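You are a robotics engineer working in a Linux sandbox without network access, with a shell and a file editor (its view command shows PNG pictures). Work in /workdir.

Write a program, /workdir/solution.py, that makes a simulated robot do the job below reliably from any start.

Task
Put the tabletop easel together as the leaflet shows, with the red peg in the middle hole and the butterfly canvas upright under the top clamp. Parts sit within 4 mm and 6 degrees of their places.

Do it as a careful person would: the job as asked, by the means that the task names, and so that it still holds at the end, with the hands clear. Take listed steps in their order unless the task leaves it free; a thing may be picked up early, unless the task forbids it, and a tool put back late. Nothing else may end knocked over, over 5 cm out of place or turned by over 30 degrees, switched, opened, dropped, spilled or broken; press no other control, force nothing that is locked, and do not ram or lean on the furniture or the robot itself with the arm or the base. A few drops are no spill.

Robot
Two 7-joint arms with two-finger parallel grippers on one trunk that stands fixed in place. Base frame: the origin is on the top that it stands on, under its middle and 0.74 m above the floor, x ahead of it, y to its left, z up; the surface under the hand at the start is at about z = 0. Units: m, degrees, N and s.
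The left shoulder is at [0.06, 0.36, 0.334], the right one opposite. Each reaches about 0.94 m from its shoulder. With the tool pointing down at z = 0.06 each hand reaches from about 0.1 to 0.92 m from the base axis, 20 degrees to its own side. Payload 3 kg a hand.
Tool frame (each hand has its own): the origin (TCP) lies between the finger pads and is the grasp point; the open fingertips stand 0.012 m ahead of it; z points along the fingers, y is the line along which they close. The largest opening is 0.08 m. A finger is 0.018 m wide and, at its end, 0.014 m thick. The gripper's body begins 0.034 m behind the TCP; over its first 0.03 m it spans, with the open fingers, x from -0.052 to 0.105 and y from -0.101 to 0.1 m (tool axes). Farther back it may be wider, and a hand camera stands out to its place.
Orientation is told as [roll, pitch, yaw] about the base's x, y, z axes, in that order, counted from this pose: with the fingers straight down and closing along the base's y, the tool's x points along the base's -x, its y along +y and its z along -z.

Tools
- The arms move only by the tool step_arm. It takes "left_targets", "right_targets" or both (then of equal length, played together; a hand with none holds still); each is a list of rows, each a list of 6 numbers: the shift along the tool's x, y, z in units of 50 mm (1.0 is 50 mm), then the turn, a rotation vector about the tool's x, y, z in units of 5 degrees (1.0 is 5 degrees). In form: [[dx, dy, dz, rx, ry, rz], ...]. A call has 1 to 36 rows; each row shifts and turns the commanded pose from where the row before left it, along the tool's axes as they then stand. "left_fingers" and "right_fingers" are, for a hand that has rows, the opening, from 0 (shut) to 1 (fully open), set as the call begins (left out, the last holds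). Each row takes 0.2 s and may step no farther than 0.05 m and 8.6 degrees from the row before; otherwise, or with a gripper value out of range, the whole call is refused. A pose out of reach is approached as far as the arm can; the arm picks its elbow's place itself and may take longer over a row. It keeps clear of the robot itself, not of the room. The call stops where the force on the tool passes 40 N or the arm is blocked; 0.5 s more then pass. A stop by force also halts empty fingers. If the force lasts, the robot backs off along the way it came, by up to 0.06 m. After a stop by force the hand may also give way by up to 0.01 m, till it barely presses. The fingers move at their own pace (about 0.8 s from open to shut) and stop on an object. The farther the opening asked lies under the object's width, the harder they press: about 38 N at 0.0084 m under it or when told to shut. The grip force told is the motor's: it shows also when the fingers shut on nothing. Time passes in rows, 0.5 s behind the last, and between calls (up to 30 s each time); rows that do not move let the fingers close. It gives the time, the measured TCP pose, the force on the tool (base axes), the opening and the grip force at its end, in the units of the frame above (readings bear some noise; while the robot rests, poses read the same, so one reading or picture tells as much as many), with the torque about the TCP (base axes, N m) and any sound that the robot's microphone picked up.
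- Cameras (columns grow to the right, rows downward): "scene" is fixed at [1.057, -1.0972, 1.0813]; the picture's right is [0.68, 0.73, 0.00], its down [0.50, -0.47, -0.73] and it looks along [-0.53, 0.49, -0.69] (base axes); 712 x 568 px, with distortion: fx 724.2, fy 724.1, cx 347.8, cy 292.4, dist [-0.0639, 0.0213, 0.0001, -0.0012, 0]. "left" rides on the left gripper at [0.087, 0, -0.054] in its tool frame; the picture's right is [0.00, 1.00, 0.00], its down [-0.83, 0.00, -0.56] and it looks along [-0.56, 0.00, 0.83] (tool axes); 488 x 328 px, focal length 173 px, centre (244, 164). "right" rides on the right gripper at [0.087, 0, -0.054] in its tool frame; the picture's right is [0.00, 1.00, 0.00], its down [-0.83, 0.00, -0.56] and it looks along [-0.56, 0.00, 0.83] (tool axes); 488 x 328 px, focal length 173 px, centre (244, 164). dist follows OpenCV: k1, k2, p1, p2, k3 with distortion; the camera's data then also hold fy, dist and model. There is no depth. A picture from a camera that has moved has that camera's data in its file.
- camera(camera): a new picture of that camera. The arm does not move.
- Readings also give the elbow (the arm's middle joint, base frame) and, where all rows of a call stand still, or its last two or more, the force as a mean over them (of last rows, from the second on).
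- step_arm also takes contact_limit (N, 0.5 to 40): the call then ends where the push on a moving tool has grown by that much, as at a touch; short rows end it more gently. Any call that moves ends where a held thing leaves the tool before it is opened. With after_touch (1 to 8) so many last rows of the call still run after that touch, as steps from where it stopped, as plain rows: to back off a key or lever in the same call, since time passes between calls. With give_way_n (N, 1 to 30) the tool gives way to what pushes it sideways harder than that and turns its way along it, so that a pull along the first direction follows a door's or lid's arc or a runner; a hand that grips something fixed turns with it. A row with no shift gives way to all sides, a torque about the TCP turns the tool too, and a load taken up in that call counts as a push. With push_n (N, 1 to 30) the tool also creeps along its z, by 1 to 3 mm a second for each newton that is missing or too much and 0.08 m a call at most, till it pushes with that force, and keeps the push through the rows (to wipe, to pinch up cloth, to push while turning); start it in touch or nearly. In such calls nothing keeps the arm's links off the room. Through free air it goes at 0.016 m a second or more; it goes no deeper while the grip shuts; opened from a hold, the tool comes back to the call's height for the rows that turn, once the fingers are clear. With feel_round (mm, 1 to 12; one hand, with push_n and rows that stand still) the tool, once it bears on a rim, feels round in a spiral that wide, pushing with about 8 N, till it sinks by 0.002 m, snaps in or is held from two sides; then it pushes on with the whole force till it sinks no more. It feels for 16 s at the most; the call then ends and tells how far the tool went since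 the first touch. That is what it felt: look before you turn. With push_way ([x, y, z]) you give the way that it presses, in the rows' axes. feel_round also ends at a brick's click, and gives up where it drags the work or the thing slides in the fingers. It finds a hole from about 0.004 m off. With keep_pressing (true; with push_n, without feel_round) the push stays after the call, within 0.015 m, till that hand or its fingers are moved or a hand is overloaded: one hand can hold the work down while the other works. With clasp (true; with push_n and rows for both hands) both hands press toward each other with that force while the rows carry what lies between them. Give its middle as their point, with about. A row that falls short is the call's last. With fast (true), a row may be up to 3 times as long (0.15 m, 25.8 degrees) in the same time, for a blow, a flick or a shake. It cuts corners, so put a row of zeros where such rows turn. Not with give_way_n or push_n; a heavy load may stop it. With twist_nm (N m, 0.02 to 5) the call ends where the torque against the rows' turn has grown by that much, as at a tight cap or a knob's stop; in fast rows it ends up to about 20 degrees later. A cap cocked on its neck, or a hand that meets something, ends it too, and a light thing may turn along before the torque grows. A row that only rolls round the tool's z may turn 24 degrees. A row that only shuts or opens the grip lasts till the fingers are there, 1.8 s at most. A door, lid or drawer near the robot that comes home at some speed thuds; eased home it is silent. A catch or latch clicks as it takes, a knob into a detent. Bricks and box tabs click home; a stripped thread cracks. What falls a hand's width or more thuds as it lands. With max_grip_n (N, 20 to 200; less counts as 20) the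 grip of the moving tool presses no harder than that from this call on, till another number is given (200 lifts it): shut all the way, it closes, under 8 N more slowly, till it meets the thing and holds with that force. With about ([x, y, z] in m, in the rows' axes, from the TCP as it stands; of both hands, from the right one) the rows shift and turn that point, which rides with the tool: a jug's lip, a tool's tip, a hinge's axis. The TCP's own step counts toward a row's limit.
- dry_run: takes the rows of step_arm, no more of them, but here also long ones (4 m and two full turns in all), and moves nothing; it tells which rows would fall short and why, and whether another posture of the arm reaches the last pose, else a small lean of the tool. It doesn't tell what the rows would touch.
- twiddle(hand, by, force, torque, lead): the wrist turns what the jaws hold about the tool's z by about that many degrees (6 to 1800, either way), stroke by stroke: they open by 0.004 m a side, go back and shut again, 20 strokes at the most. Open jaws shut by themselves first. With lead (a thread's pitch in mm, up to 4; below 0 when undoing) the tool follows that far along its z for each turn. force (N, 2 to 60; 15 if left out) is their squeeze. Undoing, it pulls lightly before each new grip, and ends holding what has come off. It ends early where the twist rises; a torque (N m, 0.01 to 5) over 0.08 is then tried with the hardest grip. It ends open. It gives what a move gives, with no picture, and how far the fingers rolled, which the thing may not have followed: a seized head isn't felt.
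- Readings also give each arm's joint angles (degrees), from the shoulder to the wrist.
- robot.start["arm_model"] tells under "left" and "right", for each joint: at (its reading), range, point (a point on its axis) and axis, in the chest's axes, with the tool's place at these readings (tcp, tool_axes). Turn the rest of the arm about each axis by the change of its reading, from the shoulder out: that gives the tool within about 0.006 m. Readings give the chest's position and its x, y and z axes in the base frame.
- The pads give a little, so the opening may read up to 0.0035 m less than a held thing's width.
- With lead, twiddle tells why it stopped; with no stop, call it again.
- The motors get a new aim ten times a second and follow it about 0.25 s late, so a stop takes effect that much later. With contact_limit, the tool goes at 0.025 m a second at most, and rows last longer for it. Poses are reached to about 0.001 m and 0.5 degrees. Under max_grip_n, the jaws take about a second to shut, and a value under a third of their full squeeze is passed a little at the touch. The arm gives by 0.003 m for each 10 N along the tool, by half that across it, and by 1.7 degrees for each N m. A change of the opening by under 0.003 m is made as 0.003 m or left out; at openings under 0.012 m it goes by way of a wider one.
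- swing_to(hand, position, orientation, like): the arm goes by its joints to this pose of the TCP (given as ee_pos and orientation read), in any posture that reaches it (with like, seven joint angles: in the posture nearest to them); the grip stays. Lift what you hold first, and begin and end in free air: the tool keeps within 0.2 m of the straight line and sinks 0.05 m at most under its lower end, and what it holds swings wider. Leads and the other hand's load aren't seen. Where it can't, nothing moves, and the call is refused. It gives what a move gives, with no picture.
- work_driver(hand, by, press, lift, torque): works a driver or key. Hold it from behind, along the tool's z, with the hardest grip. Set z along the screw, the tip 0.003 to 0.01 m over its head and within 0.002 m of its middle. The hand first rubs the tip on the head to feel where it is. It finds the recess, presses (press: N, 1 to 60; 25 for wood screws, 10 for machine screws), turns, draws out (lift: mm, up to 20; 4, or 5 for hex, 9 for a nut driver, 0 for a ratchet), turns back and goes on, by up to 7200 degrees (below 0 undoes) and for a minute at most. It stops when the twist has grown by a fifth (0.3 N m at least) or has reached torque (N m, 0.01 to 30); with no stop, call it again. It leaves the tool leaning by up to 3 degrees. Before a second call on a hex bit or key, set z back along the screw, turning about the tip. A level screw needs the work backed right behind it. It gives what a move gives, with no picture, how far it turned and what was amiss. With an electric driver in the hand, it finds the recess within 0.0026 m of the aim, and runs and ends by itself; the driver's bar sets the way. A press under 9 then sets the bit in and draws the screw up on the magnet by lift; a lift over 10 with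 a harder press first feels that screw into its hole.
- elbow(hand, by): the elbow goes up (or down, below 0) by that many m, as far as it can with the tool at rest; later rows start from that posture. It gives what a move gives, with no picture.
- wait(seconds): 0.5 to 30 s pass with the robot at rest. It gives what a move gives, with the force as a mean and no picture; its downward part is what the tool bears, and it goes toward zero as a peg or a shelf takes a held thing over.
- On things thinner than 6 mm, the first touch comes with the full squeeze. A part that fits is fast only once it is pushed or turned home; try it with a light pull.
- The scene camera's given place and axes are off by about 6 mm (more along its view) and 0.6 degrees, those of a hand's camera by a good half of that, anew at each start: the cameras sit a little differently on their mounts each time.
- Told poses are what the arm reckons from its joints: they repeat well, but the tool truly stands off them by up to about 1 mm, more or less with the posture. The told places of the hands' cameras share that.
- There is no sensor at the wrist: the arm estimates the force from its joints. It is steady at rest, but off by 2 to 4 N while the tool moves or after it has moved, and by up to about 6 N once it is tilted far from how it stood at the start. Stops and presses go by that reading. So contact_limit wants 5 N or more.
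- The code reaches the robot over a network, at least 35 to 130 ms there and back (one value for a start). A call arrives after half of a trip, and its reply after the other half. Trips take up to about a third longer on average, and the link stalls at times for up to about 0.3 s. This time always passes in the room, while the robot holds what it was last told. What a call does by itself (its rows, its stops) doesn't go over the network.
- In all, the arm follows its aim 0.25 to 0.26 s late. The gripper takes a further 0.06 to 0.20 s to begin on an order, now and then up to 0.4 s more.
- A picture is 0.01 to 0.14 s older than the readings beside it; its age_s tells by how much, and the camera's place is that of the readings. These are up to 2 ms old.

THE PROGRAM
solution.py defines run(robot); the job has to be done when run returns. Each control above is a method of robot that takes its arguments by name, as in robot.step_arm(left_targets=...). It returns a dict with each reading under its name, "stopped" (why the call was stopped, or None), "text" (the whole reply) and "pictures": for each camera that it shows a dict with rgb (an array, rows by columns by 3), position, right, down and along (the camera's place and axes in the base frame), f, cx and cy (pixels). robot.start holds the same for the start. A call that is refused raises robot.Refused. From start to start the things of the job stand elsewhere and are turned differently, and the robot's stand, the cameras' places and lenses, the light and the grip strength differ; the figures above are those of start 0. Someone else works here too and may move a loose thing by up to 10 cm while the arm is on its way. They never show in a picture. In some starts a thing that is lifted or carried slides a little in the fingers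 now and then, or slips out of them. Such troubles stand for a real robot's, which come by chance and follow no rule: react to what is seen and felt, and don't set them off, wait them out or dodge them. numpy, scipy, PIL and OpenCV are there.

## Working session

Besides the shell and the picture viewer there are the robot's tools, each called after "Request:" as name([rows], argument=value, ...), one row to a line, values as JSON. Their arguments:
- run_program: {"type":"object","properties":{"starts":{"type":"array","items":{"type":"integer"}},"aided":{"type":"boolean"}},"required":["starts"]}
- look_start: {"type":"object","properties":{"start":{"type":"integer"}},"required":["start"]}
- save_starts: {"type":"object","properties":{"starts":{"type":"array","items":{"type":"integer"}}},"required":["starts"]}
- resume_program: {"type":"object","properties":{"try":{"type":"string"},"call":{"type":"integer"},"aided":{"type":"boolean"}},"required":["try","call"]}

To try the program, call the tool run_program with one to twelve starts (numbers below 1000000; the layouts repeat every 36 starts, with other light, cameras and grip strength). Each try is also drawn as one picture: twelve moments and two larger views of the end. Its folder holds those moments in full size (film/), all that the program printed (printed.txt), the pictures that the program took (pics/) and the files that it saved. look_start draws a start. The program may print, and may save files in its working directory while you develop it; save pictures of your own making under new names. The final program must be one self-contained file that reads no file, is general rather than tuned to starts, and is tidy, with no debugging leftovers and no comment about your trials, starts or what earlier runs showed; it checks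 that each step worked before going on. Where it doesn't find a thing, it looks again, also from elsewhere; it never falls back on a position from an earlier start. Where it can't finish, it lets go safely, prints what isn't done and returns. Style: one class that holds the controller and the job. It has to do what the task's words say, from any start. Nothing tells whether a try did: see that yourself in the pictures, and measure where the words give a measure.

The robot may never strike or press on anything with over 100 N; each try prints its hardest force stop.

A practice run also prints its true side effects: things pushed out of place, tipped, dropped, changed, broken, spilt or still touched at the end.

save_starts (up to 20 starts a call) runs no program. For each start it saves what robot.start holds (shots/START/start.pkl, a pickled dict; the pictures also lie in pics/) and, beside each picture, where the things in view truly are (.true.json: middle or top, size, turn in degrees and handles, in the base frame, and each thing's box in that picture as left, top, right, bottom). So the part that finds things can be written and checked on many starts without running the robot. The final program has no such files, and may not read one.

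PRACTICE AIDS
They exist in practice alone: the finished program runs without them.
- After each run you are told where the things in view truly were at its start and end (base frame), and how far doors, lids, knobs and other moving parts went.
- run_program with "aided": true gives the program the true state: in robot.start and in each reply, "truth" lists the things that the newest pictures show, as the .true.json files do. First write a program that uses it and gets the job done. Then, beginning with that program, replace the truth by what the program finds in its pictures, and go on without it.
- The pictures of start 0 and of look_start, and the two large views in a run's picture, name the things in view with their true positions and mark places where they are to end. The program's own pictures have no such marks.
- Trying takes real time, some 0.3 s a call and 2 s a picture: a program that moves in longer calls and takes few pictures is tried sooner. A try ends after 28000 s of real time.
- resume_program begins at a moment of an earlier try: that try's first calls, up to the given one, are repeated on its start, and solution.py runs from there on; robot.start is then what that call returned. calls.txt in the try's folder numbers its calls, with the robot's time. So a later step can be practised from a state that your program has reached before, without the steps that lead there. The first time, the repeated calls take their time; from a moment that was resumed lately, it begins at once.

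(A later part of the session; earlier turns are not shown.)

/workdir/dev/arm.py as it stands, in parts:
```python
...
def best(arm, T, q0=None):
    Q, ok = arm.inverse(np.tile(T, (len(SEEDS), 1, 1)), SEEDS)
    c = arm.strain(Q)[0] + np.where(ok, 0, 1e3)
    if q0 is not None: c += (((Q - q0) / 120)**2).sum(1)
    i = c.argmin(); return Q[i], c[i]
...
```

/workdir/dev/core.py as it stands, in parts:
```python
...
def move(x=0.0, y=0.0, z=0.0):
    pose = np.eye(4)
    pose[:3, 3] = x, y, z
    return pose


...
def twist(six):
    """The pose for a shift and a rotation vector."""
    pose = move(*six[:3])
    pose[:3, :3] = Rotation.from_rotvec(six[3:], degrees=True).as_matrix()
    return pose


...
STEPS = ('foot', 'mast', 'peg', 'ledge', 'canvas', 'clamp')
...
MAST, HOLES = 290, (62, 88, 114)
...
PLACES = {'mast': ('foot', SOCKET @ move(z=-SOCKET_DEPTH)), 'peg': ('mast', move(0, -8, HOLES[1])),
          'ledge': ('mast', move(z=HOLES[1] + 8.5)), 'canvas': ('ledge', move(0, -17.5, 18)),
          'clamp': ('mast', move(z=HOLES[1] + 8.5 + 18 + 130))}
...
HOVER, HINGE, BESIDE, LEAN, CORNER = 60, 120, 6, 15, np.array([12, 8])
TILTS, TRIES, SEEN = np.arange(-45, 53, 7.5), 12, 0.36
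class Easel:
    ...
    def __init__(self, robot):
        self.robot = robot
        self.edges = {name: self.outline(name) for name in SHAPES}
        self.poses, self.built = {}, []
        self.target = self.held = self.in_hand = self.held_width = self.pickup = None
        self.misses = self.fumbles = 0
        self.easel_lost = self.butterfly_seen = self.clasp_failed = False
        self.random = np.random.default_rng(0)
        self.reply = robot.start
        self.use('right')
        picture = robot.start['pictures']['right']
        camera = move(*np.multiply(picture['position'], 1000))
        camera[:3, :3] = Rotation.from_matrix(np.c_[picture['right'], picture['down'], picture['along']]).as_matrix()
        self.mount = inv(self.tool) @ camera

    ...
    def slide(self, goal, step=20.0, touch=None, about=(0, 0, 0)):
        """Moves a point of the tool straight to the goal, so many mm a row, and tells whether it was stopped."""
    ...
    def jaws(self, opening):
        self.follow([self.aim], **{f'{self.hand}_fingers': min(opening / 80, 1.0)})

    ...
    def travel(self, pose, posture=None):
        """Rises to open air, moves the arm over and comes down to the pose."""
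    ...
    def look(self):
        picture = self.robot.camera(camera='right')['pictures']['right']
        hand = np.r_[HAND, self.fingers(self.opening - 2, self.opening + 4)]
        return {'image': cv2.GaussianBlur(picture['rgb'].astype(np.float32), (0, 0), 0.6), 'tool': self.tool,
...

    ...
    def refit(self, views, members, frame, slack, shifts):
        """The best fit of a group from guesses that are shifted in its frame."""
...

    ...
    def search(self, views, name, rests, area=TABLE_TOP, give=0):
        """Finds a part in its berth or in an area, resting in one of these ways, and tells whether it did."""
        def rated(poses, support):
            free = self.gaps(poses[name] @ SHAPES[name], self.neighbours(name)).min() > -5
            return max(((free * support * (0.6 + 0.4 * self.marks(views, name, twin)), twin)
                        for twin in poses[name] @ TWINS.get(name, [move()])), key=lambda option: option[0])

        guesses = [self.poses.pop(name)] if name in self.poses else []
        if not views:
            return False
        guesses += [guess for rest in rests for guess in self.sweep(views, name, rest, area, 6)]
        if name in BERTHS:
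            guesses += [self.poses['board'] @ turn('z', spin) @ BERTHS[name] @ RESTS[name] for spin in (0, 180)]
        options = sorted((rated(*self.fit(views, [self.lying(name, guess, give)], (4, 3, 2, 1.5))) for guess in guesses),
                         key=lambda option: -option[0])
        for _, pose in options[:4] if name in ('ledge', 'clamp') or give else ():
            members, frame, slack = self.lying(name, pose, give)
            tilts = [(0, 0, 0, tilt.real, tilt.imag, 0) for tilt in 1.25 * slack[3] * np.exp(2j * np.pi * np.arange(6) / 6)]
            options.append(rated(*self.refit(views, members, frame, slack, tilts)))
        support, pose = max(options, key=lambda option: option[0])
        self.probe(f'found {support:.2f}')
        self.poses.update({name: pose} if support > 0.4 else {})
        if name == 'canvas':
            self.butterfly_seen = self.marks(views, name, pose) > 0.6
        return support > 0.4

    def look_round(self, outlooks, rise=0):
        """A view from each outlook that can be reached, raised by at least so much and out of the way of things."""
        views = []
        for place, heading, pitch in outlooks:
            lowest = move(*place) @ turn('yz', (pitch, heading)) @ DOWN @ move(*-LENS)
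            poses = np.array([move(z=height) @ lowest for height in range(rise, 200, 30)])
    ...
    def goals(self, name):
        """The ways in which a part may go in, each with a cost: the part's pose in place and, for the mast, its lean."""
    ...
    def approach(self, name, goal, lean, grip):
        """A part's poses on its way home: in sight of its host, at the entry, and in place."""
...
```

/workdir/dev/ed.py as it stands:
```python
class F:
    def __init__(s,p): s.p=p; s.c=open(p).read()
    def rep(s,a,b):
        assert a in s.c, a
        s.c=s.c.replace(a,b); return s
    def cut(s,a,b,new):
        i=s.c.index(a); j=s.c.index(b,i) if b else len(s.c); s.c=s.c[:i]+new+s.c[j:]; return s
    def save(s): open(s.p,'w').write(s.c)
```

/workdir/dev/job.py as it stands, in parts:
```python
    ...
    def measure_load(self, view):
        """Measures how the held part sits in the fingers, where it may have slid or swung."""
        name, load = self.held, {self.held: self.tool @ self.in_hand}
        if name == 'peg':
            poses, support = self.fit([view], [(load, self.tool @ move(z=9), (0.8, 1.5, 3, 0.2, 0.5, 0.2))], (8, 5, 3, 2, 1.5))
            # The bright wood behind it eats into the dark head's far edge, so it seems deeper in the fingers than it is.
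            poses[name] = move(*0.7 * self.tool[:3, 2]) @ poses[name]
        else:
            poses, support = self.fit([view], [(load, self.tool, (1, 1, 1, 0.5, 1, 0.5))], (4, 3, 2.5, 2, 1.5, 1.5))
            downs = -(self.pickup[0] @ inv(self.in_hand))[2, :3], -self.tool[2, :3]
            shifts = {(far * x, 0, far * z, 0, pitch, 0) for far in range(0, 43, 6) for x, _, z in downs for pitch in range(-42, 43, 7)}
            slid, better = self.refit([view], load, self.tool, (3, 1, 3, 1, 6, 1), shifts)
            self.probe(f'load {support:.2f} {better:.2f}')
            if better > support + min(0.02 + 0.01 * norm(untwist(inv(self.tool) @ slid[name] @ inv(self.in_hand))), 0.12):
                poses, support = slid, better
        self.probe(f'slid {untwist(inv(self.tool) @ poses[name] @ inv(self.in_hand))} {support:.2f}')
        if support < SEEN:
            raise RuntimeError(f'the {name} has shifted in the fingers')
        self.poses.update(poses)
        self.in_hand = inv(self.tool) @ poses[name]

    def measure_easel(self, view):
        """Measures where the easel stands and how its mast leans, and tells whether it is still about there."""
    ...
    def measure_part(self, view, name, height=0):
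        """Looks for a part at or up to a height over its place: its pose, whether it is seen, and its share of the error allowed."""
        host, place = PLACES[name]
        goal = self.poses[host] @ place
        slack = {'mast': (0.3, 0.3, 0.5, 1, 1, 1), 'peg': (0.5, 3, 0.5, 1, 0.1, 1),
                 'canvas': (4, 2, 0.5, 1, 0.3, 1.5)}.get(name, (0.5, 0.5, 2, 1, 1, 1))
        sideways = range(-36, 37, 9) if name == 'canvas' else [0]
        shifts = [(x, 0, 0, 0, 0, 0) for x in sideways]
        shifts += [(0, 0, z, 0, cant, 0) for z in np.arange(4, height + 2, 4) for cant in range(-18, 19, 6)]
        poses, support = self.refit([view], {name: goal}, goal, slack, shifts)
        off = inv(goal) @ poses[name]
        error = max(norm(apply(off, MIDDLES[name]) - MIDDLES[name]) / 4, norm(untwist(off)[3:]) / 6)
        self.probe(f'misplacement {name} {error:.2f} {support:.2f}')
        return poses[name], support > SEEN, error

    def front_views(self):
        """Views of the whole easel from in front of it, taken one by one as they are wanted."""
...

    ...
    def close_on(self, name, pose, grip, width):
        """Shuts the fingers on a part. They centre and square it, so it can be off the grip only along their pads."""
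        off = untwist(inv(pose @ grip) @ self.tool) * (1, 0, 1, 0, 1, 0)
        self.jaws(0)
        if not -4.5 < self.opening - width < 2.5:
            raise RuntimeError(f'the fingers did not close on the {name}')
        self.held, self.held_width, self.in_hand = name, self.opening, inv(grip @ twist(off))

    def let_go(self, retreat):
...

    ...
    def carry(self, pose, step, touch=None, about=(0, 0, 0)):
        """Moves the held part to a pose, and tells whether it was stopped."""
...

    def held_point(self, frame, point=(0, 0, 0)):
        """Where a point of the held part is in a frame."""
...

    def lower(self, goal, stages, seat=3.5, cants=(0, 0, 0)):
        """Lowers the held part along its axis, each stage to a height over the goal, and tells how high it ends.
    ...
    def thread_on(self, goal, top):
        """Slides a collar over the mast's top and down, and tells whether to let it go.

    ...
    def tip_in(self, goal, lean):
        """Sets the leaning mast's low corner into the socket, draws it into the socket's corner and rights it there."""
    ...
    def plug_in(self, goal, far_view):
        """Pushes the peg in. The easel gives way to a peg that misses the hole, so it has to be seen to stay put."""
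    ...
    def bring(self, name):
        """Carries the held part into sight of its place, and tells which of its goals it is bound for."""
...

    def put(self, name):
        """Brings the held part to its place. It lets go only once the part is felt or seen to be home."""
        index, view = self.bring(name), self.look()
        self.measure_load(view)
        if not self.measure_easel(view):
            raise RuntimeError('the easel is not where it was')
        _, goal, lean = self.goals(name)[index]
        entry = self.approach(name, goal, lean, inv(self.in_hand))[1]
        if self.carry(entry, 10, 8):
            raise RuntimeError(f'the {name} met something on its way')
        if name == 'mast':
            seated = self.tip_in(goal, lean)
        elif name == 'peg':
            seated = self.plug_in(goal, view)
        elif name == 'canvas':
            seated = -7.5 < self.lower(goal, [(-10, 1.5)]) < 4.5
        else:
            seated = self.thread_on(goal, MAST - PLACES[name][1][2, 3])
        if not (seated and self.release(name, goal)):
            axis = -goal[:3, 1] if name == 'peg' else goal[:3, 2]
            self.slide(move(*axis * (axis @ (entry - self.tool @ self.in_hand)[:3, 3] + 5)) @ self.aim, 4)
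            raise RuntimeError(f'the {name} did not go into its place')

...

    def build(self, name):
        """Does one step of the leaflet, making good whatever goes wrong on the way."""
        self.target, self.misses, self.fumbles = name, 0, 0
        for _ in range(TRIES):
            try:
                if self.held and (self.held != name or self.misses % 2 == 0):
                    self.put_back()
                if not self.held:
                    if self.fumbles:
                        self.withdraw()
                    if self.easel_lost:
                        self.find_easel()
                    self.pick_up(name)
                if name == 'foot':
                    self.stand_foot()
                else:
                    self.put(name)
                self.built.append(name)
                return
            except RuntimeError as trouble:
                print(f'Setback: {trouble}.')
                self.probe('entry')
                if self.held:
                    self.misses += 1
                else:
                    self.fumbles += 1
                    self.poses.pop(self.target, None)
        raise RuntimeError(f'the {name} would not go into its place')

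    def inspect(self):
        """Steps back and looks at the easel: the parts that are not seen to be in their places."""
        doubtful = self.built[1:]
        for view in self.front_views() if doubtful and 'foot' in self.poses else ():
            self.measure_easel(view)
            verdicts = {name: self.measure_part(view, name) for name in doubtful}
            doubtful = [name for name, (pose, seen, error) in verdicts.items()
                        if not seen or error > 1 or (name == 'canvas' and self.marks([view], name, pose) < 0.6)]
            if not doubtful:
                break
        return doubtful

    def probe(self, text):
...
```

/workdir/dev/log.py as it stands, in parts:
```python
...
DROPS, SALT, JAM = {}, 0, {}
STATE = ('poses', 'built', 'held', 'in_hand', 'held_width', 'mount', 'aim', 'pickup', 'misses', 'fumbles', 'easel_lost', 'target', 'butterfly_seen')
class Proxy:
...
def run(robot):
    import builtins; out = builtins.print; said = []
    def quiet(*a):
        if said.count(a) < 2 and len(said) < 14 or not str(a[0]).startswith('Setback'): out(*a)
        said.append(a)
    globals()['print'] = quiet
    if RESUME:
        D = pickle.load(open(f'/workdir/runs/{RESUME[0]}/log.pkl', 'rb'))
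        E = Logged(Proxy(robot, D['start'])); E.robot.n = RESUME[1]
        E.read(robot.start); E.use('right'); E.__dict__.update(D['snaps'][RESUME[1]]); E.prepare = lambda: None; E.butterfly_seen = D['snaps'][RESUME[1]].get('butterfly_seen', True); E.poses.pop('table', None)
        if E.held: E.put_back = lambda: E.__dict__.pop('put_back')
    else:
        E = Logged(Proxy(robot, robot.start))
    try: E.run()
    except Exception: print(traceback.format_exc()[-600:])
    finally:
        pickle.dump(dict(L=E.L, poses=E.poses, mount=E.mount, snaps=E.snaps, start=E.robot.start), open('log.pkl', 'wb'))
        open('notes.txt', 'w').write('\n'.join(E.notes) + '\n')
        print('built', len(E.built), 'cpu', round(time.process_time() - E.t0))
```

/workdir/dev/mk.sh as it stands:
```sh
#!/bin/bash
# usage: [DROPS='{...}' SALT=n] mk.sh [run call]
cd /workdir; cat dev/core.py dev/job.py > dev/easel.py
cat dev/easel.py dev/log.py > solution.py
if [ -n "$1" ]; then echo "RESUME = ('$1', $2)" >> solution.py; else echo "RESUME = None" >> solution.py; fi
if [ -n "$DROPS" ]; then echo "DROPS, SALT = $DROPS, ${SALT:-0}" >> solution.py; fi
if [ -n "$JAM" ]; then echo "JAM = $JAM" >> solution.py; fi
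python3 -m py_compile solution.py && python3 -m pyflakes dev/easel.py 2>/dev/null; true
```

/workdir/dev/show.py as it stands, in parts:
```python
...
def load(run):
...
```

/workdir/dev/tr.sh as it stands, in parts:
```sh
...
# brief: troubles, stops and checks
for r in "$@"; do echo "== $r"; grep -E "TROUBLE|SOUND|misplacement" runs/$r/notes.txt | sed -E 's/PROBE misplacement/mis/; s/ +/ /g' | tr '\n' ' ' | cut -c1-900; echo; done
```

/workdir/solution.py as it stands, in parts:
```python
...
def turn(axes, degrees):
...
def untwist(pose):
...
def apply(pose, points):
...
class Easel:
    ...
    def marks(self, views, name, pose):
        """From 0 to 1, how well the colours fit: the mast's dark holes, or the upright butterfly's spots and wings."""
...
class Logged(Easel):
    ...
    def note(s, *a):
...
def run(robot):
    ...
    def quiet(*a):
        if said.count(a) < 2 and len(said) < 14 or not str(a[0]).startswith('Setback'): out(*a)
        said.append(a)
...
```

```bash
cd /workdir && cat > /tmp/e.py <<'P'
import sys; sys.path.insert(0,'dev')
from ed import F
j=F('dev/job.py')
j.rep("""            shifts = {(far * x, 0, far * z, 0, pitch, 0) for far in range(0, 43, 6) for x, _, z in downs for pitch in range(-42, 43, 7)}
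""","""            slides = {(far * x, far * z) for far in range(0, 43, 6) for x, _, z in downs}
            if support < 0.5:
                slides.update(itertools.product(range(-32, 33, 8), range(-8, 33, 8)))
            shifts = [(x, 0, z, 0, pitch, 0) for x, z in slides for pitch in range(-42, 43, 7)]
""")
j.rep('''its pose, whether it is seen, and its share of the error allowed."""''','''its support, its share of the error allowed, and its pose."""''')
j.rep("""        sideways = range(-36, 37, 9) if name == 'canvas' else [0]
        shifts = [(x, 0, 0, 0, 0, 0) for x in sideways]
""","""        sideways, outwards = range(-36, 37, 9) if name == 'canvas' else [0], (0, -5, -10) if name == 'peg' else [0]
        shifts = [(x, y, 0, 0, 0, 0) for x in sideways for y in outwards]
""")
j.rep("""        off = inv(goal) @ poses[name]
        error""","""        if name == 'canvas':
            # It may also stand on one corner, or partly on the ledge's lip.
            shifts = [(x, 0, 6, 0, cant, yaw) for x in sideways for cant, yaw in ((-6, 0), (6, 0), (0, -10), (0, 10))]
            askew, better = self.refit([view], {name: goal}, goal, (4, 3, 3, 2, 3, 4), shifts)
            self.probe(f'askew {support:.2f} {better:.2f}')
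            if better > support + 0.12:
                poses, support = askew, better
        off = inv(goal) @ poses[name]
        error""")
j.rep("        return poses[name], support > SEEN, error\n","        return support, error, poses[name]\n")
j.cut("    def put(self, name):","    def build(self, name):",'''    def insert(self, name, goal, lean, entry, view):
        """Takes the held part by way of the entry into its place, and tells whether to let it go."""
        if self.carry(entry, 10, 8):
            raise RuntimeError(f'the {name} met something on its way')
        if name == 'mast':
            return self.tip_in(goal, lean)
        if name == 'peg':
            return self.plug_in(goal, view)
        if name == 'canvas':
            return -7.5 < self.lower(goal, [(-10, 1.5)]) < 4.5
        return self.thread_on(goal, MAST - PLACES[name][1][2, 3])

    def put(self, name):
        """Brings the held part to its place. It lets go only once the part is felt or seen to be home."""
        index, view = self.bring(name), self.look()
        self.measure_load(view)
        if not self.measure_easel(view):
            raise RuntimeError('the easel is not where it was')
        _, goal, lean = self.goals(name)[index]
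        entry = self.approach(name, goal, lean, inv(self.in_hand))[1]
        try:
            left = self.insert(name, goal, lean, entry, view)
        except RuntimeError as trouble:
            if self.held:
                raise
            # A part that slips out of the fingers here may well have come to rest on the easel.
            print(f'Setback: {trouble}.')
            left = True
        if not (left and self.release(name, goal)):
            axis = -goal[:3, 1] if name == 'peg' else goal[:3, 2]
            self.slide(move(*axis * (axis @ (entry - self.tool @ self.in_hand)[:3, 3] + 5)) @ self.aim, 4)
            raise RuntimeError(f'the {name} did not go into its place')

    def in_place(self, name, height):
        """Tells whether a part that was let go at this height is seen in its place. If not, it notes where it is seen best."""
        host, place = PLACES[name]
        self.poses[name], sightings = self.poses[host] @ place @ move(z=max(height, 0)), []
        for view in itertools.chain([self.look()], self.front_views()):
            self.measure_easel(view)
            support, error, pose = self.measure_part(view, name, height)
            if support > SEEN:
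                sightings.append((support, error, pose))
                if error < 0.7 and all(sighting[1] < 2 for sighting in sightings):
                    self.poses[name] = pose if name in ('mast', 'canvas') else self.poses[host] @ place
                    return True
        if not sightings:
            raise RuntimeError(f'the {name} did not stay in its place')
        self.poses[name] = max(sightings, key=lambda sighting: sighting[0])[2]
        return False

    def release(self, name, goal):
        """Lets go and tells whether the part sits in its place. If it sits badly, it takes hold of it again and squares it."""
        host, place = PLACES[name]
        posture, height, spin = self.joints, self.held_point(goal)[2], inv(self.poses[host] @ place) @ goal
        for _ in range(3):
            self.let_go(self.aim @ move(z=-HOVER))
            if self.in_place(name, height):
                return True
            pose, goal = self.poses[name] @ spin, self.poses[host] @ place @ spin
            with contextlib.suppress(RuntimeError):
                self.jaws(self.held_width + 18)
                self.travel(pose @ self.grip @ move(z=-HOVER), posture)
                self.slide(pose @ self.grip, 4, touch=7)
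                self.close_on(name, pose, self.grip, self.held_width)
                if name in ('ledge', 'clamp'):
                    self.carry(goal @ move(z=self.held_point(goal)[2]), 1.5)
                return False
        raise RuntimeError(f'the {name} sits badly and cannot be gripped')

''')
j.rep("        self.held, self.held_width, self.in_hand = name, self.opening, inv(grip @ twist(off))","        self.held, self.held_width, self.grip, self.in_hand = name, self.opening, grip, inv(grip @ twist(off))")
j.rep("""            doubtful = [name for name, (pose, seen, error) in verdicts.items()
                        if not seen or error > 1""","""            doubtful = [name for name, (support, error, pose) in verdicts.items()
                        if support < SEEN or error > 1""")
j.save()
F('dev/core.py').rep("self.target = self.held = self.in_hand = self.held_width = self.pickup = None","self.target = self.held = self.held_width = self.grip = self.in_hand = self.pickup = None").save()
l=F('dev/log.py').rep("'target', 'butterfly_seen')","'target', 'butterfly_seen', 'grip')").rep("        if E.held: E.put_back","        if E.held and E.grip is None: E.grip = inv(E.in_hand)\n        if E.held: E.put_back").save()
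P
python3 /tmp/e.py && dev/mk.sh && grep -n "measure_part" dev/job.py
cat > dev/tpart.py <<'P'
from show import *
import glob
k,n=int(sys.argv[1]),int(sys.argv[2])
runs=[p.split('/')[1] for p in sorted(glob.glob('runs/06[5789]*/log.pkl')+glob.glob('runs/07*/log.pkl'))]
for run in runs[k::n]:
    D,E,view=load(run); out=[]; E.probe=lambda t: out.append(t.replace('misplacement ','')) 
    for i,x in enumerate(D['L']):
        st=x['stage'].split()
        if st[0]=='release' and D['L'][i-1]['stage']!=x['stage']:
            v=view(i); name=st[1]
            if not E.measure_easel(v): continue
            if name in('canvas','peg'): E.measure_part(v,name,0)
            nxt=STEPS[STEPS.index(name)+1] if name!='clamp' else None
            if nxt:
                E.built.append(name); E.poses[name]=E.poses[PLACES[name][0]]@PLACES[name][1]; out.append('ABSENT')
                E.measure_part(v,nxt,{'ledge':190,'clamp':50,'canvas':20}.get(nxt,0))
        if st[0]=='inspect' and 'canvas' in x['built']:
            v=view(i); E.measure_easel(v); out.append('INSP'); E.measure_part(v,'canvas')
    print(run.replace('_start','_'),' | '.join(out).replace('ABSENT | ','-').replace('INSP | ','I '),flush=True)
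P
(OMP_NUM_THREADS=1 timeout 400 python3 dev/tpart.py 0 2 > /tmp/s0.txt &  OMP_NUM_THREADS=1 timeout 400 python3 dev/tpart.py 1 2 > /tmp/s1.txt; wait); sort /tmp/s0.txt /tmp/s1.txt | sed 's/canvas/cv/g; s/askew/ak/g; s/0\././g; s/ | /|/g'
```

```text
87:    def measure_part(self, view, name, height=0):
392:            support, error, pose = self.measure_part(view, name, height)
456:            verdicts = {name: self.measure_part(view, name) for name in doubtful}
065_139 -peg .00 .00|peg .46 .64|-ledge .96 .23|-ak .59 .65|cv 3.73 .59|ak .84 .83|cv .63 .84|-clamp .11 .22|I ak .76 .76|cv .45 .76
065_140 -peg .60 .21|peg .24 .78|-ledge 7.84 .27|-ak .32 .43|cv 5.04 .32|ak .86 .90|cv .20 .86|-clamp 6.81 .24|I ak .79 .85|cv .49 .79
065_141 -peg .53 .20|peg .30 .66|-ledge 1.93 .21|-ak .63 .64|cv 3.72 .63|ak .84 .77|cv .73 .84|-clamp 4.25 .20|I ak .76 .80|cv .58 .76
065_142 -peg .56 .25|peg .22 .75|-ledge 7.57 .23|-ak .42 .57|cv 4.82 .57|ak .88 .78|cv .37 .88|-clamp 4.69 .24|I ak .69 .77|cv .51 .69
065_143 -peg .00 .00|peg .37 .73|-ledge 7.70 .21|-ak .37 .59|cv 2.68 .59|ak .85 .87|cv .51 .85|-clamp 6.67 .27|I ak .70 .70|cv .52 .70
065_144 -peg .55 .25|peg .28 .81|-ledge .91 .27|-ak .51 .59|cv 3.25 .51|ak .82 .77|cv .46 .82|-clamp 5.58 .27|I ak .82 .77|cv .55 .82
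065_145 -peg .57 .24|peg .18 .61|-ledge 5.70 .25|-ak .44 .56|cv 12.28 .56|ak .85 .75|cv .44 .85|-clamp 6.62 .24|I ak .65 .71|cv .52 .65
065_146 -peg .45 .22|peg .25 .78|-ledge 3.22 .23|-ak .41 .53|cv 12.35 .53|ak .87 .79|cv .47 .87|-clamp 4.03 .30|I ak .77 .79|cv .56 .77
065_147 -peg .00 .00|peg .52 .67|-ledge 5.75 .25|-ak .53 .53|cv 4.02 .53|ak .77 .70|cv 1.53 .77|-clamp 2.30 .25|I ak .69 .79|cv .25 .69
065_148 -peg .00 .00|peg .13 .65|-ledge 5.97 .19|-ak .30 .54|cv 4.80 .54|ak .81 .58|cv .39 .81|-clamp 2.17 .23|I ak .66 .71|cv .48 .66
065_149 -peg .00 .00|peg .71 .68|-ledge 7.89 .27|-ak .53 .60|cv 11.48 .53|ak .80 .77|cv .37 .80|-clamp 7.11 .36|I ak .73 .78|cv .36 .73
065_150 -peg .00 .00|peg .36 .68|-ledge 7.79 .29|-ak .38 .47|cv 11.48 .38|ak .85 .80|cv .38 .85|-clamp 2.98 .22|I ak .54 .68|cv .81 .68
068_142 
069_142 ak .86 .84|cv .25 .86|-clamp 6.48 .26|I ak .73 .75|cv .49 .73
070_312 peg .21 .69|-ledge 8.02 .24|-ak .41 .68|cv 4.45 .68|ak .89 .68|cv .33 .89|-clamp 3.03 .32|I ak .79 .79|cv .28 .79
070_313 -peg .48 .20|peg .14 .79|-ledge 6.94 .28|-ak .51 .64|cv 4.00 .64|ak .88 .74|cv .46 .88|-clamp 6.48 .25|I ak .77 .81|cv .33 .77
070_314 -peg .00 .00|peg .22 .77|-ledge 7.98 .29|-ak .45 .44|cv 9.91 .45|ak .83 .81|cv .43 .83|-clamp 2.06 .28|I ak .80 .83|cv .67 .80
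070_315 -peg .40 .24|peg .28 .73|-ledge 7.01 .27|-ak .62 .62|cv 3.31 .62|ak .89 .72|cv .24 .89|-clamp 5.78 .30|I ak .83 .82|cv .20 .83
070_316 -peg .61 .21|peg .38 .70|-ledge 6.60 .34|-ak .62 .66|cv 3.83 .62|ak .86 .76|cv .37 .86|-clamp 3.38 .26|I ak .73 .79|cv .23 .73
070_317 -peg .00 .00|peg .24 .62|-ledge 22.64 .20|-ak .29 .41|cv 4.00 .29|ak .86 .74|cv .35 .86|-clamp 2.66 .26|I ak .67 .72|cv .55 .67
070_318 -peg .00 .00|peg .44 .68|-ledge 1.08 .21|-ak .34 .41|cv 1.93 .34|ak .81 .79|cv .43 .81|-clamp 4.61 .23|I ak .58 .65|cv .57 .58
070_319 -peg .51 .24|peg .57 .65|-ledge 5.31 .26|-ak .34 .56|cv 4.42 .56|ak .88 .82|cv .43 .88|-clamp 5.40 .23|I ak .71 .79|cv .91 .71
070_320 -peg .00 .00|peg .10 .74|-ledge 7.59 .31|-ak .49 .49|cv 2.73 .49|ak .86 .85|cv .42 .86|-clamp 3.27 .26|I ak .73 .68|cv .17 .73
070_321 -peg .00 .00|peg .19 .74|-ledge 2.89 .24|-ak .31 .41|cv 1.29 .31|ak .85 .80|cv .41 .85|-clamp 5.88 .22|I ak .75 .77|cv .55 .75
070_322 -peg .58 .23|peg .56 .76|-ledge 7.16 .34|-ak .34 .37|cv 5.11 .34|ak .79 .75|cv .31 .79|-clamp 3.10 .28|I ak .79 .80|cv .48 .79
070_323 -peg .00 .00|peg .34 .80|-ledge 3.49 .30|-ak .42 .54|cv 2.48 .42|ak .85 .86|cv .30 .85|-clamp 2.56 .25|I ak .63 .78|cv .76 .78
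072_325 -peg .63 .21|peg .25 .65|-ledge 6.51 .25|-ak .41 .67|cv 4.77 .67|ak .87 .81|cv .41 .87|-clamp 2.49 .24|I ak .76 .75|cv .37 .76
072_327 -peg .00 .00|peg .40 .72|-ledge 6.12 .24|-ak .28 .54|cv 4.85 .54|ak .86 .89|cv .38 .86|-clamp 3.26 .24|I ak .72 .78|cv .20 .72
```

```bash
cd /workdir && grep -H "misplacement \(ledge\|clamp\|mast\)" runs/0[4-7]*/notes.txt | awk '$(NF-1)>0.7 || $NF<0.5' | sed 's/runs.//; s/.notes.txt//; s/PROBE misplacement//' | tail -30
cat > /tmp/e.py <<'P'
import sys; sys.path.insert(0,'dev')
from ed import F
j=F('dev/job.py')
j.cut("        self.poses[name], sightings =","    def release(self",'''        self.poses[name] = self.poses[host] @ place @ move(z=max(height, 0))
        best, astray = (SEEN, None), False
        for view in itertools.chain([self.look()], self.front_views()):
            self.measure_easel(view)
            support, error, pose = self.measure_part(view, name, height)
            astray |= support > SEEN and error > 2
            if support > SEEN and error < 0.7 and not astray:
                self.poses[name] = pose if name in ('mast', 'canvas') else self.poses[host] @ place
                return True
            if support > best[0] and self.marks([view], name, pose) > 0.6:
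                best = support, pose
        if best[1] is None:
            raise RuntimeError(f'the {name} did not stay in its place')
        self.poses[name] = best[1]
        return False

''').save()
P
python3 /tmp/e.py; grep -n "BEGIN" runs/072_start325/notes.txt runs/070_start318/notes.txt | cut -c1-80; grep -l JAM runs/*/notes.txt; tail -1 runs/06[0-9]*/solution.py | grep JAM
```

```text
046_start78:[674 inspect]  ledge 0.08 0.30
046_start78:[676 inspect]  ledge 0.17 0.43
051_start101:[385 release ledge]  ledge 0.59 0.36
055_start118:[506 inspect]  mast 0.48 0.46
061_start134:[376 inspect]  mast 0.08 0.08
061_start134:[378 inspect]  mast 0.28 0.26
062_start134:[180 release clamp]  clamp 8.60 0.57
062_start134:[185 release clamp]  clamp 8.18 0.46
062_start134:[187 release clamp]  clamp 1.73 0.51
063_start134:[123 release ledge]  ledge 0.49 0.17
063_start134:[128 release ledge]  ledge 0.80 0.08
063_start134:[130 release ledge]  ledge 0.09 0.11
063_start134:[335 release clamp]  clamp 2.26 0.45
064_start134:[180 release clamp]  clamp 9.29 0.79
runs/072_start325/notes.txt:16:[17 pick_up foot] BEGIN
runs/072_start325/notes.txt:30:[27 stand_foot] BEGIN
runs/072_start325/notes.txt:42:[36 pick_up mast] BEGIN
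runs/072_start325/notes.txt:58:[48 put mast] BEGIN
runs/072_start325/notes.txt:86:[66 pick_up peg] BEGIN
runs/072_start325/notes.txt:101:[78 put peg] BEGIN
runs/072_start325/notes.txt:126:[95 pick_up ledge] BEGIN
runs/072_start325/notes.txt:141:[105 put ledge] BEGIN
runs/072_start325/notes.txt:166:[118 pick_up canvas] BEGIN
runs/072_start325/notes.txt:180:[128 put canvas] BEGIN
runs/072_start325/notes.txt:201:[141 pick_up clamp] BEGIN
runs/072_start325/notes.txt:216:[153 put clamp] BEGIN
runs/072_start325/notes.txt:242:[170 inspect] BEGIN
runs/070_start318/notes.txt:16:[16 pick_up foot] BEGIN
runs/070_start318/notes.txt:30:[26 stand_foot] BEGIN
runs/070_start318/notes.txt:42:[35 pick_up mast] BEGIN
runs/070_start318/notes.txt:59:[49 put mast] BEGIN
runs/070_start318/notes.txt:87:[65 pick_up peg] BEGIN
runs/070_start318/notes.txt:102:[77 put peg] BEGIN
runs/070_start318/notes.txt:129:[95 pick_up ledge] BEGIN
runs/070_start318/notes.txt:144:[105 put ledge] BEGIN
runs/070_start318/notes.txt:170:[118 pick_up canvas] BEGIN
runs/070_start318/notes.txt:184:[128 put canvas] BEGIN
runs/070_start318/notes.txt:207:[141 pick_up clamp] BEGIN
runs/070_start318/notes.txt:222:[153 put clamp] BEGIN
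runs/070_start318/notes.txt:249:[168 inspect] BEGIN
runs/061_start134/notes.txt
runs/062_start134/notes.txt
runs/063_start134/notes.txt
runs/064_start134/notes.txttail: option used in invalid context -- 1
```

```bash
cd /workdir && cat > dev/hack3.py <<'P'


_insert, _follow, _release = Logged.insert, Logged.follow, Logged.release
def _faulty_insert(s, name, goal, lean, entry, view):
    if not hasattr(s, 'tested'):
        s.tested = set(); s.die = np.random.default_rng([FSALT, int(s.robot.start['pictures']['right']['rgb'].sum())])
    s.slip_below = s.short = None
    if name not in s.tested:
        s.tested.add(name)
        if s.die.random() < 0.5:
            level = {'mast': s.die.uniform(5, 25), 'peg': s.die.uniform(3, 10), 'ledge': s.die.uniform(20, 170), 'canvas': s.die.uniform(3, 25), 'clamp': s.die.uniform(8, 40)}[name]
            s.slip_below = goal, level; print('FAULT slip', name, round(level))
        elif name == 'peg':
            s.short = s.die.uniform(4, 8); print('FAULT peg short', round(s.short))
        elif name != 'mast':
            x, cant = (s.die.choice((-1, 1)) * s.die.uniform(6, 16), s.die.uniform(-7, 7)) if name == 'canvas' else (0, s.die.choice((-1, 1)) * s.die.uniform(9, 13))
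            middle = move(*apply(s.in_hand, (0, 0, 9))); s.in_hand = middle @ turn('y', cant) @ inv(middle) @ s.in_hand @ move(x=x)
            print('FAULT askew', name, round(x), round(cant))
    try: return _insert(s, name, goal, lean, entry, view)
    finally: s.slip_below = None
def _faulty_follow(s, poses, **o):
    if s.held and getattr(s, 'slip_below', None):
        goal, level = s.slip_below
        for k, pose in enumerate(poses):
            off = untwist(inv(goal) @ pose @ s.in_hand)
            if (-off[1] if s.held == 'peg' else off[2]) < level:
                s.slip_below = None; _follow(s, list(poses[:k + 1]), **o); s.note('SLIP', s.held, off)
                _follow(s, [s.aim] * 2, right_fingers=(s.opening + 6) / 80)
                name, s.held = s.held, None; s.poses.pop(name); s.slide(s.aim @ move(z=-22), 10); s.jaws(0)
                raise RuntimeError(f'the {name} slipped out of the fingers')
    return _follow(s, poses, **o)
def _faulty_release(s, name, goal):
    if getattr(s, 'short', None): s.carry(goal @ move(y=-s.short), 1.5); s.short = None
    return _release(s, name, goal)
Logged.insert, Logged.follow, Logged.release = _faulty_insert, _faulty_follow, _faulty_release
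P
dev/mk.sh; cat dev/hack3.py >> solution.py; echo "FSALT = 0" >> solution.py; sed -i 's/len(said) < 14/len(said) < 24/' solution.py; python3 -m py_compile solution.py
```

```text
(no output)
```

Request:
run_program(starts=[325,327,328,331,333,334], aided=true)

```text
start 325: the program ran to its end; ended at 666 s after 291 calls; force stops 0; side effects: none; picture: runs/073_start325/film.png
truly, at the start (base frame, m): easel foot middle [0.288, -0.539, 0.035], turned -78.0 degrees; easel mast middle [0.289, -0.164, 0.021], turned 178.0 degrees; ledge peg middle [0.363, -0.047, 0.015], turned 88.0 degrees; canvas ledge middle [0.389, -0.307, 0.019], turned 168.0 degrees; butterfly canvas middle [0.227, -0.101, 0.071], turned 88.0 degrees; top clamp middle [0.368, -0.115, 0.02], turned 88.0 degrees; easel parts board middle [0.304, -0.164, 0.01], turned 88.0 degrees
truly, at the end (base frame, m): easel foot middle [0.348, -0.696, 0.035], turned -170.0 degrees; easel mast middle [0.356, -0.747, 0.169], turned -170.0 degrees; ledge peg middle [0.353, -0.727, 0.114], turned -164.0 degrees; canvas ledge middle [0.353, -0.731, 0.135], turned -170.0 degrees; butterfly canvas middle [0.355, -0.737, 0.206], turned -170.0 degrees; top clamp middle [0.359, -0.761, 0.272], turned -170.0 degrees
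FAULT slip peg 3
Setback: the peg slipped out of the fingers.
Setback: the peg did not go into its place.
Setback: the peg did not go into its place.
FAULT slip ledge 83
Setback: the ledge slipped out of the fingers.
FAULT askew canvas -12 1
Setback: the canvas did not go into its place.
FAULT slip clamp 18
Setback: the clamp slipped out of the fingers.
The easel is put together.
built 6 cpu 155

start 327: the program ran to its end; ended at 970 s after 451 calls; force stops 0; side effects: none; picture: runs/073_start327/film.png
truly, at the start (base frame, m): easel foot middle [0.322, -0.592, 0.035], turned -76.0 degrees; easel mast middle [0.264, -0.178, 0.021], turned 174.0 degrees; ledge peg middle [0.345, -0.065, 0.015], turned 84.0 degrees; canvas ledge middle [0.353, -0.278, 0.019], turned -69.0 degrees; butterfly canvas middle [0.205, -0.111, 0.071], turned 84.0 degrees; top clamp middle [0.391, -0.143, 0.016], turned 139.0 degrees; easel parts board middle [0.279, -0.179, 0.01], turned 84.0 degrees
truly, at the end (base frame, m): easel foot middle [0.315, -0.704, 0.035], turned -170.0 degrees; easel mast middle [0.32, -0.81, 0.052], turned -171.0 degrees; ledge peg middle [0.312, -0.76, 0.08], turned -143.0 degrees; canvas ledge middle [0.259, -0.507, 0.013], turned -116.0 degrees; butterfly canvas middle [0.205, -0.111, 0.071], turned 84.0 degrees; top clamp middle [0.391, -0.143, 0.016], turned 139.0 degrees; easel leaflet middle [0.008, -0.69, 0.133], turned 85.0 degrees
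FAULT slip mast 21
Setback: the mast slipped out of the fingers.
FAULT peg short 7
Setback: the peg did not go into its place.
FAULT slip ledge 131
Setback: the ledge slipped out of the fingers.
Setback: the ledge did not go into its place.
Setback: the easel is not where it was.
Setback: the easel is not where it was.
Setback: the ledge slipped out of the fingers.
Stopped: the ledge would not go into its place.
Not seen to be in place: mast, peg, ledge, canvas, clamp.
built 3 cpu 276

start 328: the program ran to its end; ended at 5860 s after 2385 calls; force stops 0; side effects: easel ledge was dropped, not set down; picture: runs/073_start328/film.png
truly, at the start (base frame, m): easel foot middle [0.279, -0.574, 0.035], turned 27.0 degrees; easel mast middle [0.292, -0.161, 0.021], turned -177.0 degrees; ledge peg middle [0.355, -0.038, 0.015], turned 93.0 degrees; canvas ledge middle [0.415, -0.31, 0.019], turned -49.0 degrees; butterfly canvas middle [0.224, -0.104, 0.071], turned 93.0 degrees; top clamp middle [0.41, -0.132, 0.017], turned 42.0 degrees; easel parts board middle [0.307, -0.16, 0.01], turned 93.0 degrees
truly, at the end (base frame, m): easel foot middle [0.344, -0.719, 0.035], turned -171.0 degrees; easel mast middle [0.213, -0.015, 0.024], turned -89.0 degrees; canvas ledge middle [0.23, -0.015, 0.034], turned -91.0 degrees; butterfly canvas middle [0.201, -0.108, 0.071], turned 98.0 degrees; top clamp middle [0.394, -0.12, 0.015], turned 39.0 degrees; easel leaflet middle [-0.01, -0.709, 0.133], turned 89.0 degrees
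Setback: the foot is not where it was.
FAULT peg short 7
Setback: the peg did not go into its place.
Setback: the peg did not go into its place.
FAULT slip ledge 126
Setback: the ledge slipped out of the fingers.
Setback: the ledge did not go into its place.
Setback: the easel is not where it was.
Setback: the ledge slipped out of the fingers.
Setback: the ledge lies where it cannot be gripped.
Setback: the ledge lies where it cannot be gripped.
Setback: the ledge is not where it was.
Setback: the ledge is not where it was.
Stopped: the ledge is not to be found.
Not seen to be in place: mast, peg, ledge, canvas, clamp.
built 3 cpu 2397

start 331: the program ran to its end; ended at 422 s after 182 calls; force stops 0; side effects: none; picture: runs/073_start331/film.png
truly, at the start (base frame, m): easel foot middle [0.274, -0.624, 0.035], turned -105.0 degrees; easel mast middle [0.338, -0.248, 0.021], turned 178.0 degrees; ledge peg middle [0.412, -0.131, 0.015], turned 88.0 degrees; canvas ledge middle [0.443, -0.314, 0.019], turned -159.0 degrees; butterfly canvas middle [0.276, -0.186, 0.071], turned 88.0 degrees; top clamp middle [0.436, -0.208, 0.019], turned 69.0 degrees; easel parts board middle [0.353, -0.249, 0.01], turned 88.0 degrees
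truly, at the end (base frame, m): easel foot middle [0.396, -0.69, 0.035], turned -170.0 degrees; easel mast middle [0.405, -0.739, 0.169], turned -170.0 degrees; ledge peg middle [0.401, -0.72, 0.114], turned -164.0 degrees; canvas ledge middle [0.402, -0.723, 0.135], turned -170.0 degrees; butterfly canvas middle [0.404, -0.73, 0.205], turned -170.0 degrees; top clamp middle [0.407, -0.753, 0.273], turned -170.0 degrees; easel parts board middle [0.353, -0.249, 0.01], turned 88.0 degrees
FAULT slip mast 22
Setback: the mast slipped out of the fingers.
FAULT slip peg 3
Setback: the peg slipped out of the fingers.
FAULT askew ledge 0 12
FAULT slip canvas 7
Setback: the canvas slipped out of the fingers.
FAULT slip clamp 14
Setback: the clamp slipped out of the fingers.
The easel is put together.
built 6 cpu 94

start 333: the program ran to its end; ended at 512 s after 244 calls; force stops 0; side effects: none; picture: runs/073_start333/film.png
truly, at the start (base frame, m): easel foot middle [0.305, -0.605, 0.035], turned -154.0 degrees; easel mast middle [0.297, -0.212, 0.021], turned -174.0 degrees; ledge peg middle [0.353, -0.085, 0.015], turned 96.0 degrees; canvas ledge middle [0.384, -0.283, 0.019], turned 96.0 degrees; butterfly canvas middle [0.226, -0.159, 0.071], turned 96.0 degrees; top clamp middle [0.367, -0.152, 0.02], turned 96.0 degrees; easel parts board middle [0.312, -0.21, 0.01], turned 96.0 degrees
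truly, at the end (base frame, m): easel foot middle [0.352, -0.694, 0.035], turned -169.0 degrees; easel mast middle [0.362, -0.745, 0.169], turned -169.0 degrees; ledge peg middle [0.358, -0.726, 0.114], turned -165.0 degrees; canvas ledge middle [0.399, -0.776, 0.034], turned 86.0 degrees; butterfly canvas middle [0.226, -0.159, 0.071], turned 96.0 degrees; top clamp middle [0.367, -0.152, 0.02], turned 96.0 degrees; easel leaflet middle [0.036, -0.706, 0.133], turned 91.0 degrees
Setback: the foot is not where it was.
FAULT peg short 8
Setback: the peg did not go into its place.
FAULT askew ledge 0 -11
Setback: the ledge did not stay in its place.
Stopped: the ledge is not to be found.
Not seen to be in place: ledge, canvas, clamp.
built 3 cpu 143

start 334: the program ran to its end; ended at 852 s after 373 calls; force stops 0; side effects: none; picture: runs/073_start334/film.png
truly, at the start (base frame, m): easel foot middle [0.319, -0.555, 0.035], turned 70.0 degrees; easel mast middle [0.315, -0.207, 0.021], turned -177.0 degrees; ledge peg middle [0.378, -0.083, 0.015], turned 93.0 degrees; canvas ledge middle [0.399, -0.282, 0.019], turned 93.0 degrees; butterfly canvas middle [0.247, -0.15, 0.071], turned 93.0 degrees; top clamp middle [0.422, -0.144, 0.018], turned -162.0 degrees; easel parts board middle [0.33, -0.206, 0.01], turned 93.0 degrees
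truly, at the end (base frame, m): easel foot middle [0.378, -0.701, 0.035], turned -169.0 degrees; easel mast middle [0.387, -0.752, 0.169], turned -169.0 degrees; ledge peg middle [0.383, -0.729, 0.115], turned -163.0 degrees; canvas ledge middle [0.385, -0.736, 0.134], turned -169.0 degrees; butterfly canvas middle [0.384, -0.743, 0.205], turned -169.0 degrees; top clamp middle [0.389, -0.766, 0.272], turned -169.0 degrees; easel leaflet middle [0.03, -0.707, 0.133], turned 88.0 degrees
FAULT slip peg 8
Setback: the peg slipped out of the fingers.
Setback: the peg did not go into its place.
Setback: the peg did not go into its place.
FAULT slip ledge 158
Setback: the ledge slipped out of the fingers.
FAULT askew canvas 15 2
Setback: the canvas did not go into its place.
FAULT askew clamp 0 10
The easel is put together.
built 6 cpu 193
```

```bash
cd /workdir && cp dev/final_v3.py solution.py
for r in 073_start327 073_start328; do echo == $r; awk '/SLIP ledge/{f=1} f{print; n++} n>44{exit}' runs/$r/notes.txt | grep -v "fit v\|route\|advance" | cut -c1-150 | head -26; done
echo == 334;  awk '/SLIP ledge/{f=1} f{print; n++} n>12{exit}' runs/073_start334/notes.txt | grep "PROBE\|SLIP" | cut -c1-120
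echo durations; for d in runs/0[5-7][0-9]_*; do echo "$(tail -1 $d/calls.txt | awk '{print int($2), $1}') $(basename $d) $(grep -c 'put together' $d/printed.txt)"; done | sort -rn | head -14
for d in runs/071_* runs/073_*; do echo "$(basename $d) $(wc -l < $d/calls.txt) $(date -r $d/film.png +%H:%M)"; done | tr '\n' ';'
```

```text
== 073_start327
[145 put ledge] SLIP ledge [ -0.    0.  127.6  -0.   -0.1   0. ]
[146 put ledge] SOUND heard: thud
[147 put ledge] slide err [ 0.2 -0.5  0.1 -0.1  0.  -0.2] F [-2.6, -4.0, 0.3] w 37.6 q [-45  -7 -34 137  44  68  71] 
[150 release ledge] slide err [-0.2  0.2 -0.4 -0.1  0.  -0.1] F [-0.5, -3.0, 1.5] w 14.0 q [-48  -9 -37 132  39  76  73] 
[151 release ledge] PROBE misplacement ledge 6.14 0.71
[156 release ledge] PROBE misplacement ledge 5.39 0.67
[158 release ledge] PROBE misplacement ledge 5.19 0.70
[164 release ledge] slide err [ 0.3 -0.1 -0.1 -0.1  0.1  0.2] F [-2.6, -2.0, 1.6] w 50.0 q [-58   6 -20 144  64  62  49] 
[166 release ledge] slide err [ 0.2  0.1  0.3  0.   0.3 -0.1] F [-0.7, -1.2, 0.1] w 31.7 q [-56   5 -20 144  60  59  53] 
[168 put ledge] slide err [-0.2  0.5 -0.1 -0.2 -0.1  0. ] F [-1.4, -3.9, 0.0] w 31.7 q [-57 -10 -21 133  45  72  76] 
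[168 put ledge] TROUBLE the ledge did not go into its place
[168 start] PROBE entry
[169 put ledge] BEGIN
[170 put ledge] slide err [-0.2  0.5  0.2 -0.2 -0.1  0. ] F [-1.9, -1.9, -0.2] w 31.7 q [-57 -11 -21 132  44  74  79] 
[175 measure_load] PROBE load 0.73 0.75
[175 measure_load] PROBE slid [ 1.2 -0.1 -0.2 -0.4 -0.7  0.2] 0.73
[175 put ledge] TROUBLE the easel is not where it was
[175 start] PROBE entry
[182 put_back] slide err [-0.2 -0.4 -0.2  0.1  0.   0. ] F [-0.7, -5.3, 3.8] w 31.7 q [-11  18  -2 151  48  53  12] 
[183 put_back] slide err [ 0.2  0.  -0.4  0.1  0.4 -0. ] F [-2.5, -5.4, 2.9] w 31.7 q [-11  22  -1 149  50  52   9] 
[185 put_back] slide err [ 0.1 -0.6  0.5 -0.  -0.2 -0.1] F [-2.4, -4.4, 1.7] w 45.7 q [-11  10  -2 154  45  57  16] 
[185 find foot] BEGIN
== 073_start328
[268 put ledge] SLIP ledge [  0.1   0.  122.7   0.    0.   -0. ]
[269 put ledge] SOUND heard: thud
[270 put ledge] slide err [-0.5 -0.  -0.  -0.1  0.   0.1] F [2.0, 4.9, -2.9] w 37.6 q [-57  -4 -19 136  49  66  72] 
[273 release ledge] slide err [-0.1 -0.   0.3 -0.   0.   0. ] F [1.2, 2.4, -2.9] w 14.0 q [-59  -7 -22 132  44  73  74] 
[274 release ledge] PROBE misplacement ledge 3.09 0.69
[279 release ledge] PROBE misplacement ledge 0.41 0.62
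[281 release ledge] PROBE misplacement ledge 0.35 0.58
[287 release ledge] slide err [-0.2  0.  -0.2  0.   0.1  0.1] F [0.2, 4.1, -2.8] w 50.0 q [-57   8 -26 143  67  70  47] 
[288 release ledge] slide err [-0.3  0.1  0.7  0.1  0.1  0.1] F [1.4, 1.5, -3.0] w 50.0 q [-58  12 -18 143  76  65  44] 
[290 release ledge] slide err [ 0.7 -0.1  0.4 -0.   0.4 -0.1] F [3.2, 2.4, -5.6] w 31.6 q [-54   8 -18 143  66  56  54] 
[292 put ledge] slide err [-1.  -1.8  1.8 -0.1 -0.  -0.2] F [1.2, 2.6, -3.9] w 31.6 q [-54  -8 -20 132  48  68  79] 
[292 put ledge] TROUBLE the ledge did not go into its place
[292 start] PROBE entry
[293 put ledge] BEGIN
[294 put ledge] slide err [-0.6 -1.5  1.4 -0.1 -0.  -0.1] F [-1.6, 0.2, -7.2] w 31.6 q [-54 -10 -20 131  47  70  81] 
[299 measure_load] PROBE load 0.40 0.59
[299 measure_load] PROBE slid [-0.3 -0.2  1.7  0.2 -7.9  0.5] 0.59
[299 put ledge] TROUBLE the easel is not where it was
[299 start] PROBE entry
[302 put_back] STOP row 14 : the held thing left the tool; the commanded pose is now the measured one [2.4, 2.2, -2.1] w 0.0 28.9 at [ 249. -596.  194
[302 put_back] TROUBLE the ledge slipped out of the fingers
[302 start] PROBE entry
[305 start] slide err [-0.2 -0.2 -0.4 -0.  -0.1 -0. ] F [0.0, 2.5, -3.8] w 14.0 q [-55 -26 -11 158  22  70  68] 
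[305 find foot] BEGIN
== 334
[242 put ledge] SLIP ledge [ -0.3   0.  156.9   0.1   0.    0. ]
[248 release ledge] PROBE misplacement ledge 0.13 0.69
durations
5859 2385 073_start328 0
2776 1151 066_start308 0
1635 667 058_start138 0
1579 819 052_start108 1
1272 518 058_start129 1
1238 589 051_start106 0
1138 450 058_start132 1
1095 508 055_start118 0
1095 418 065_start147 1
969 451 073_start327 0
961 399 063_start134 1
947 474 051_start107 1
940 475 051_start101 1
918 378 061_start134 0
071_start324 199 00:00;071_start325 145 00:00;071_start326 317 00:00;071_start327 202 00:00;071_start328 183 00:00;071_start329 271 00:00;071_start330 197 00:00;071_start331 174 00:00;071_start332 232 00:00;071_start333 182 00:00;071_start334 174 00:00;071_start335 209 00:00;073_start325 291 00:00;073_start327 451 00:00;073_start328 2385 00:00;073_start331 182 00:00;073_start333 244 00:00;073_start334 373 00:00;
```

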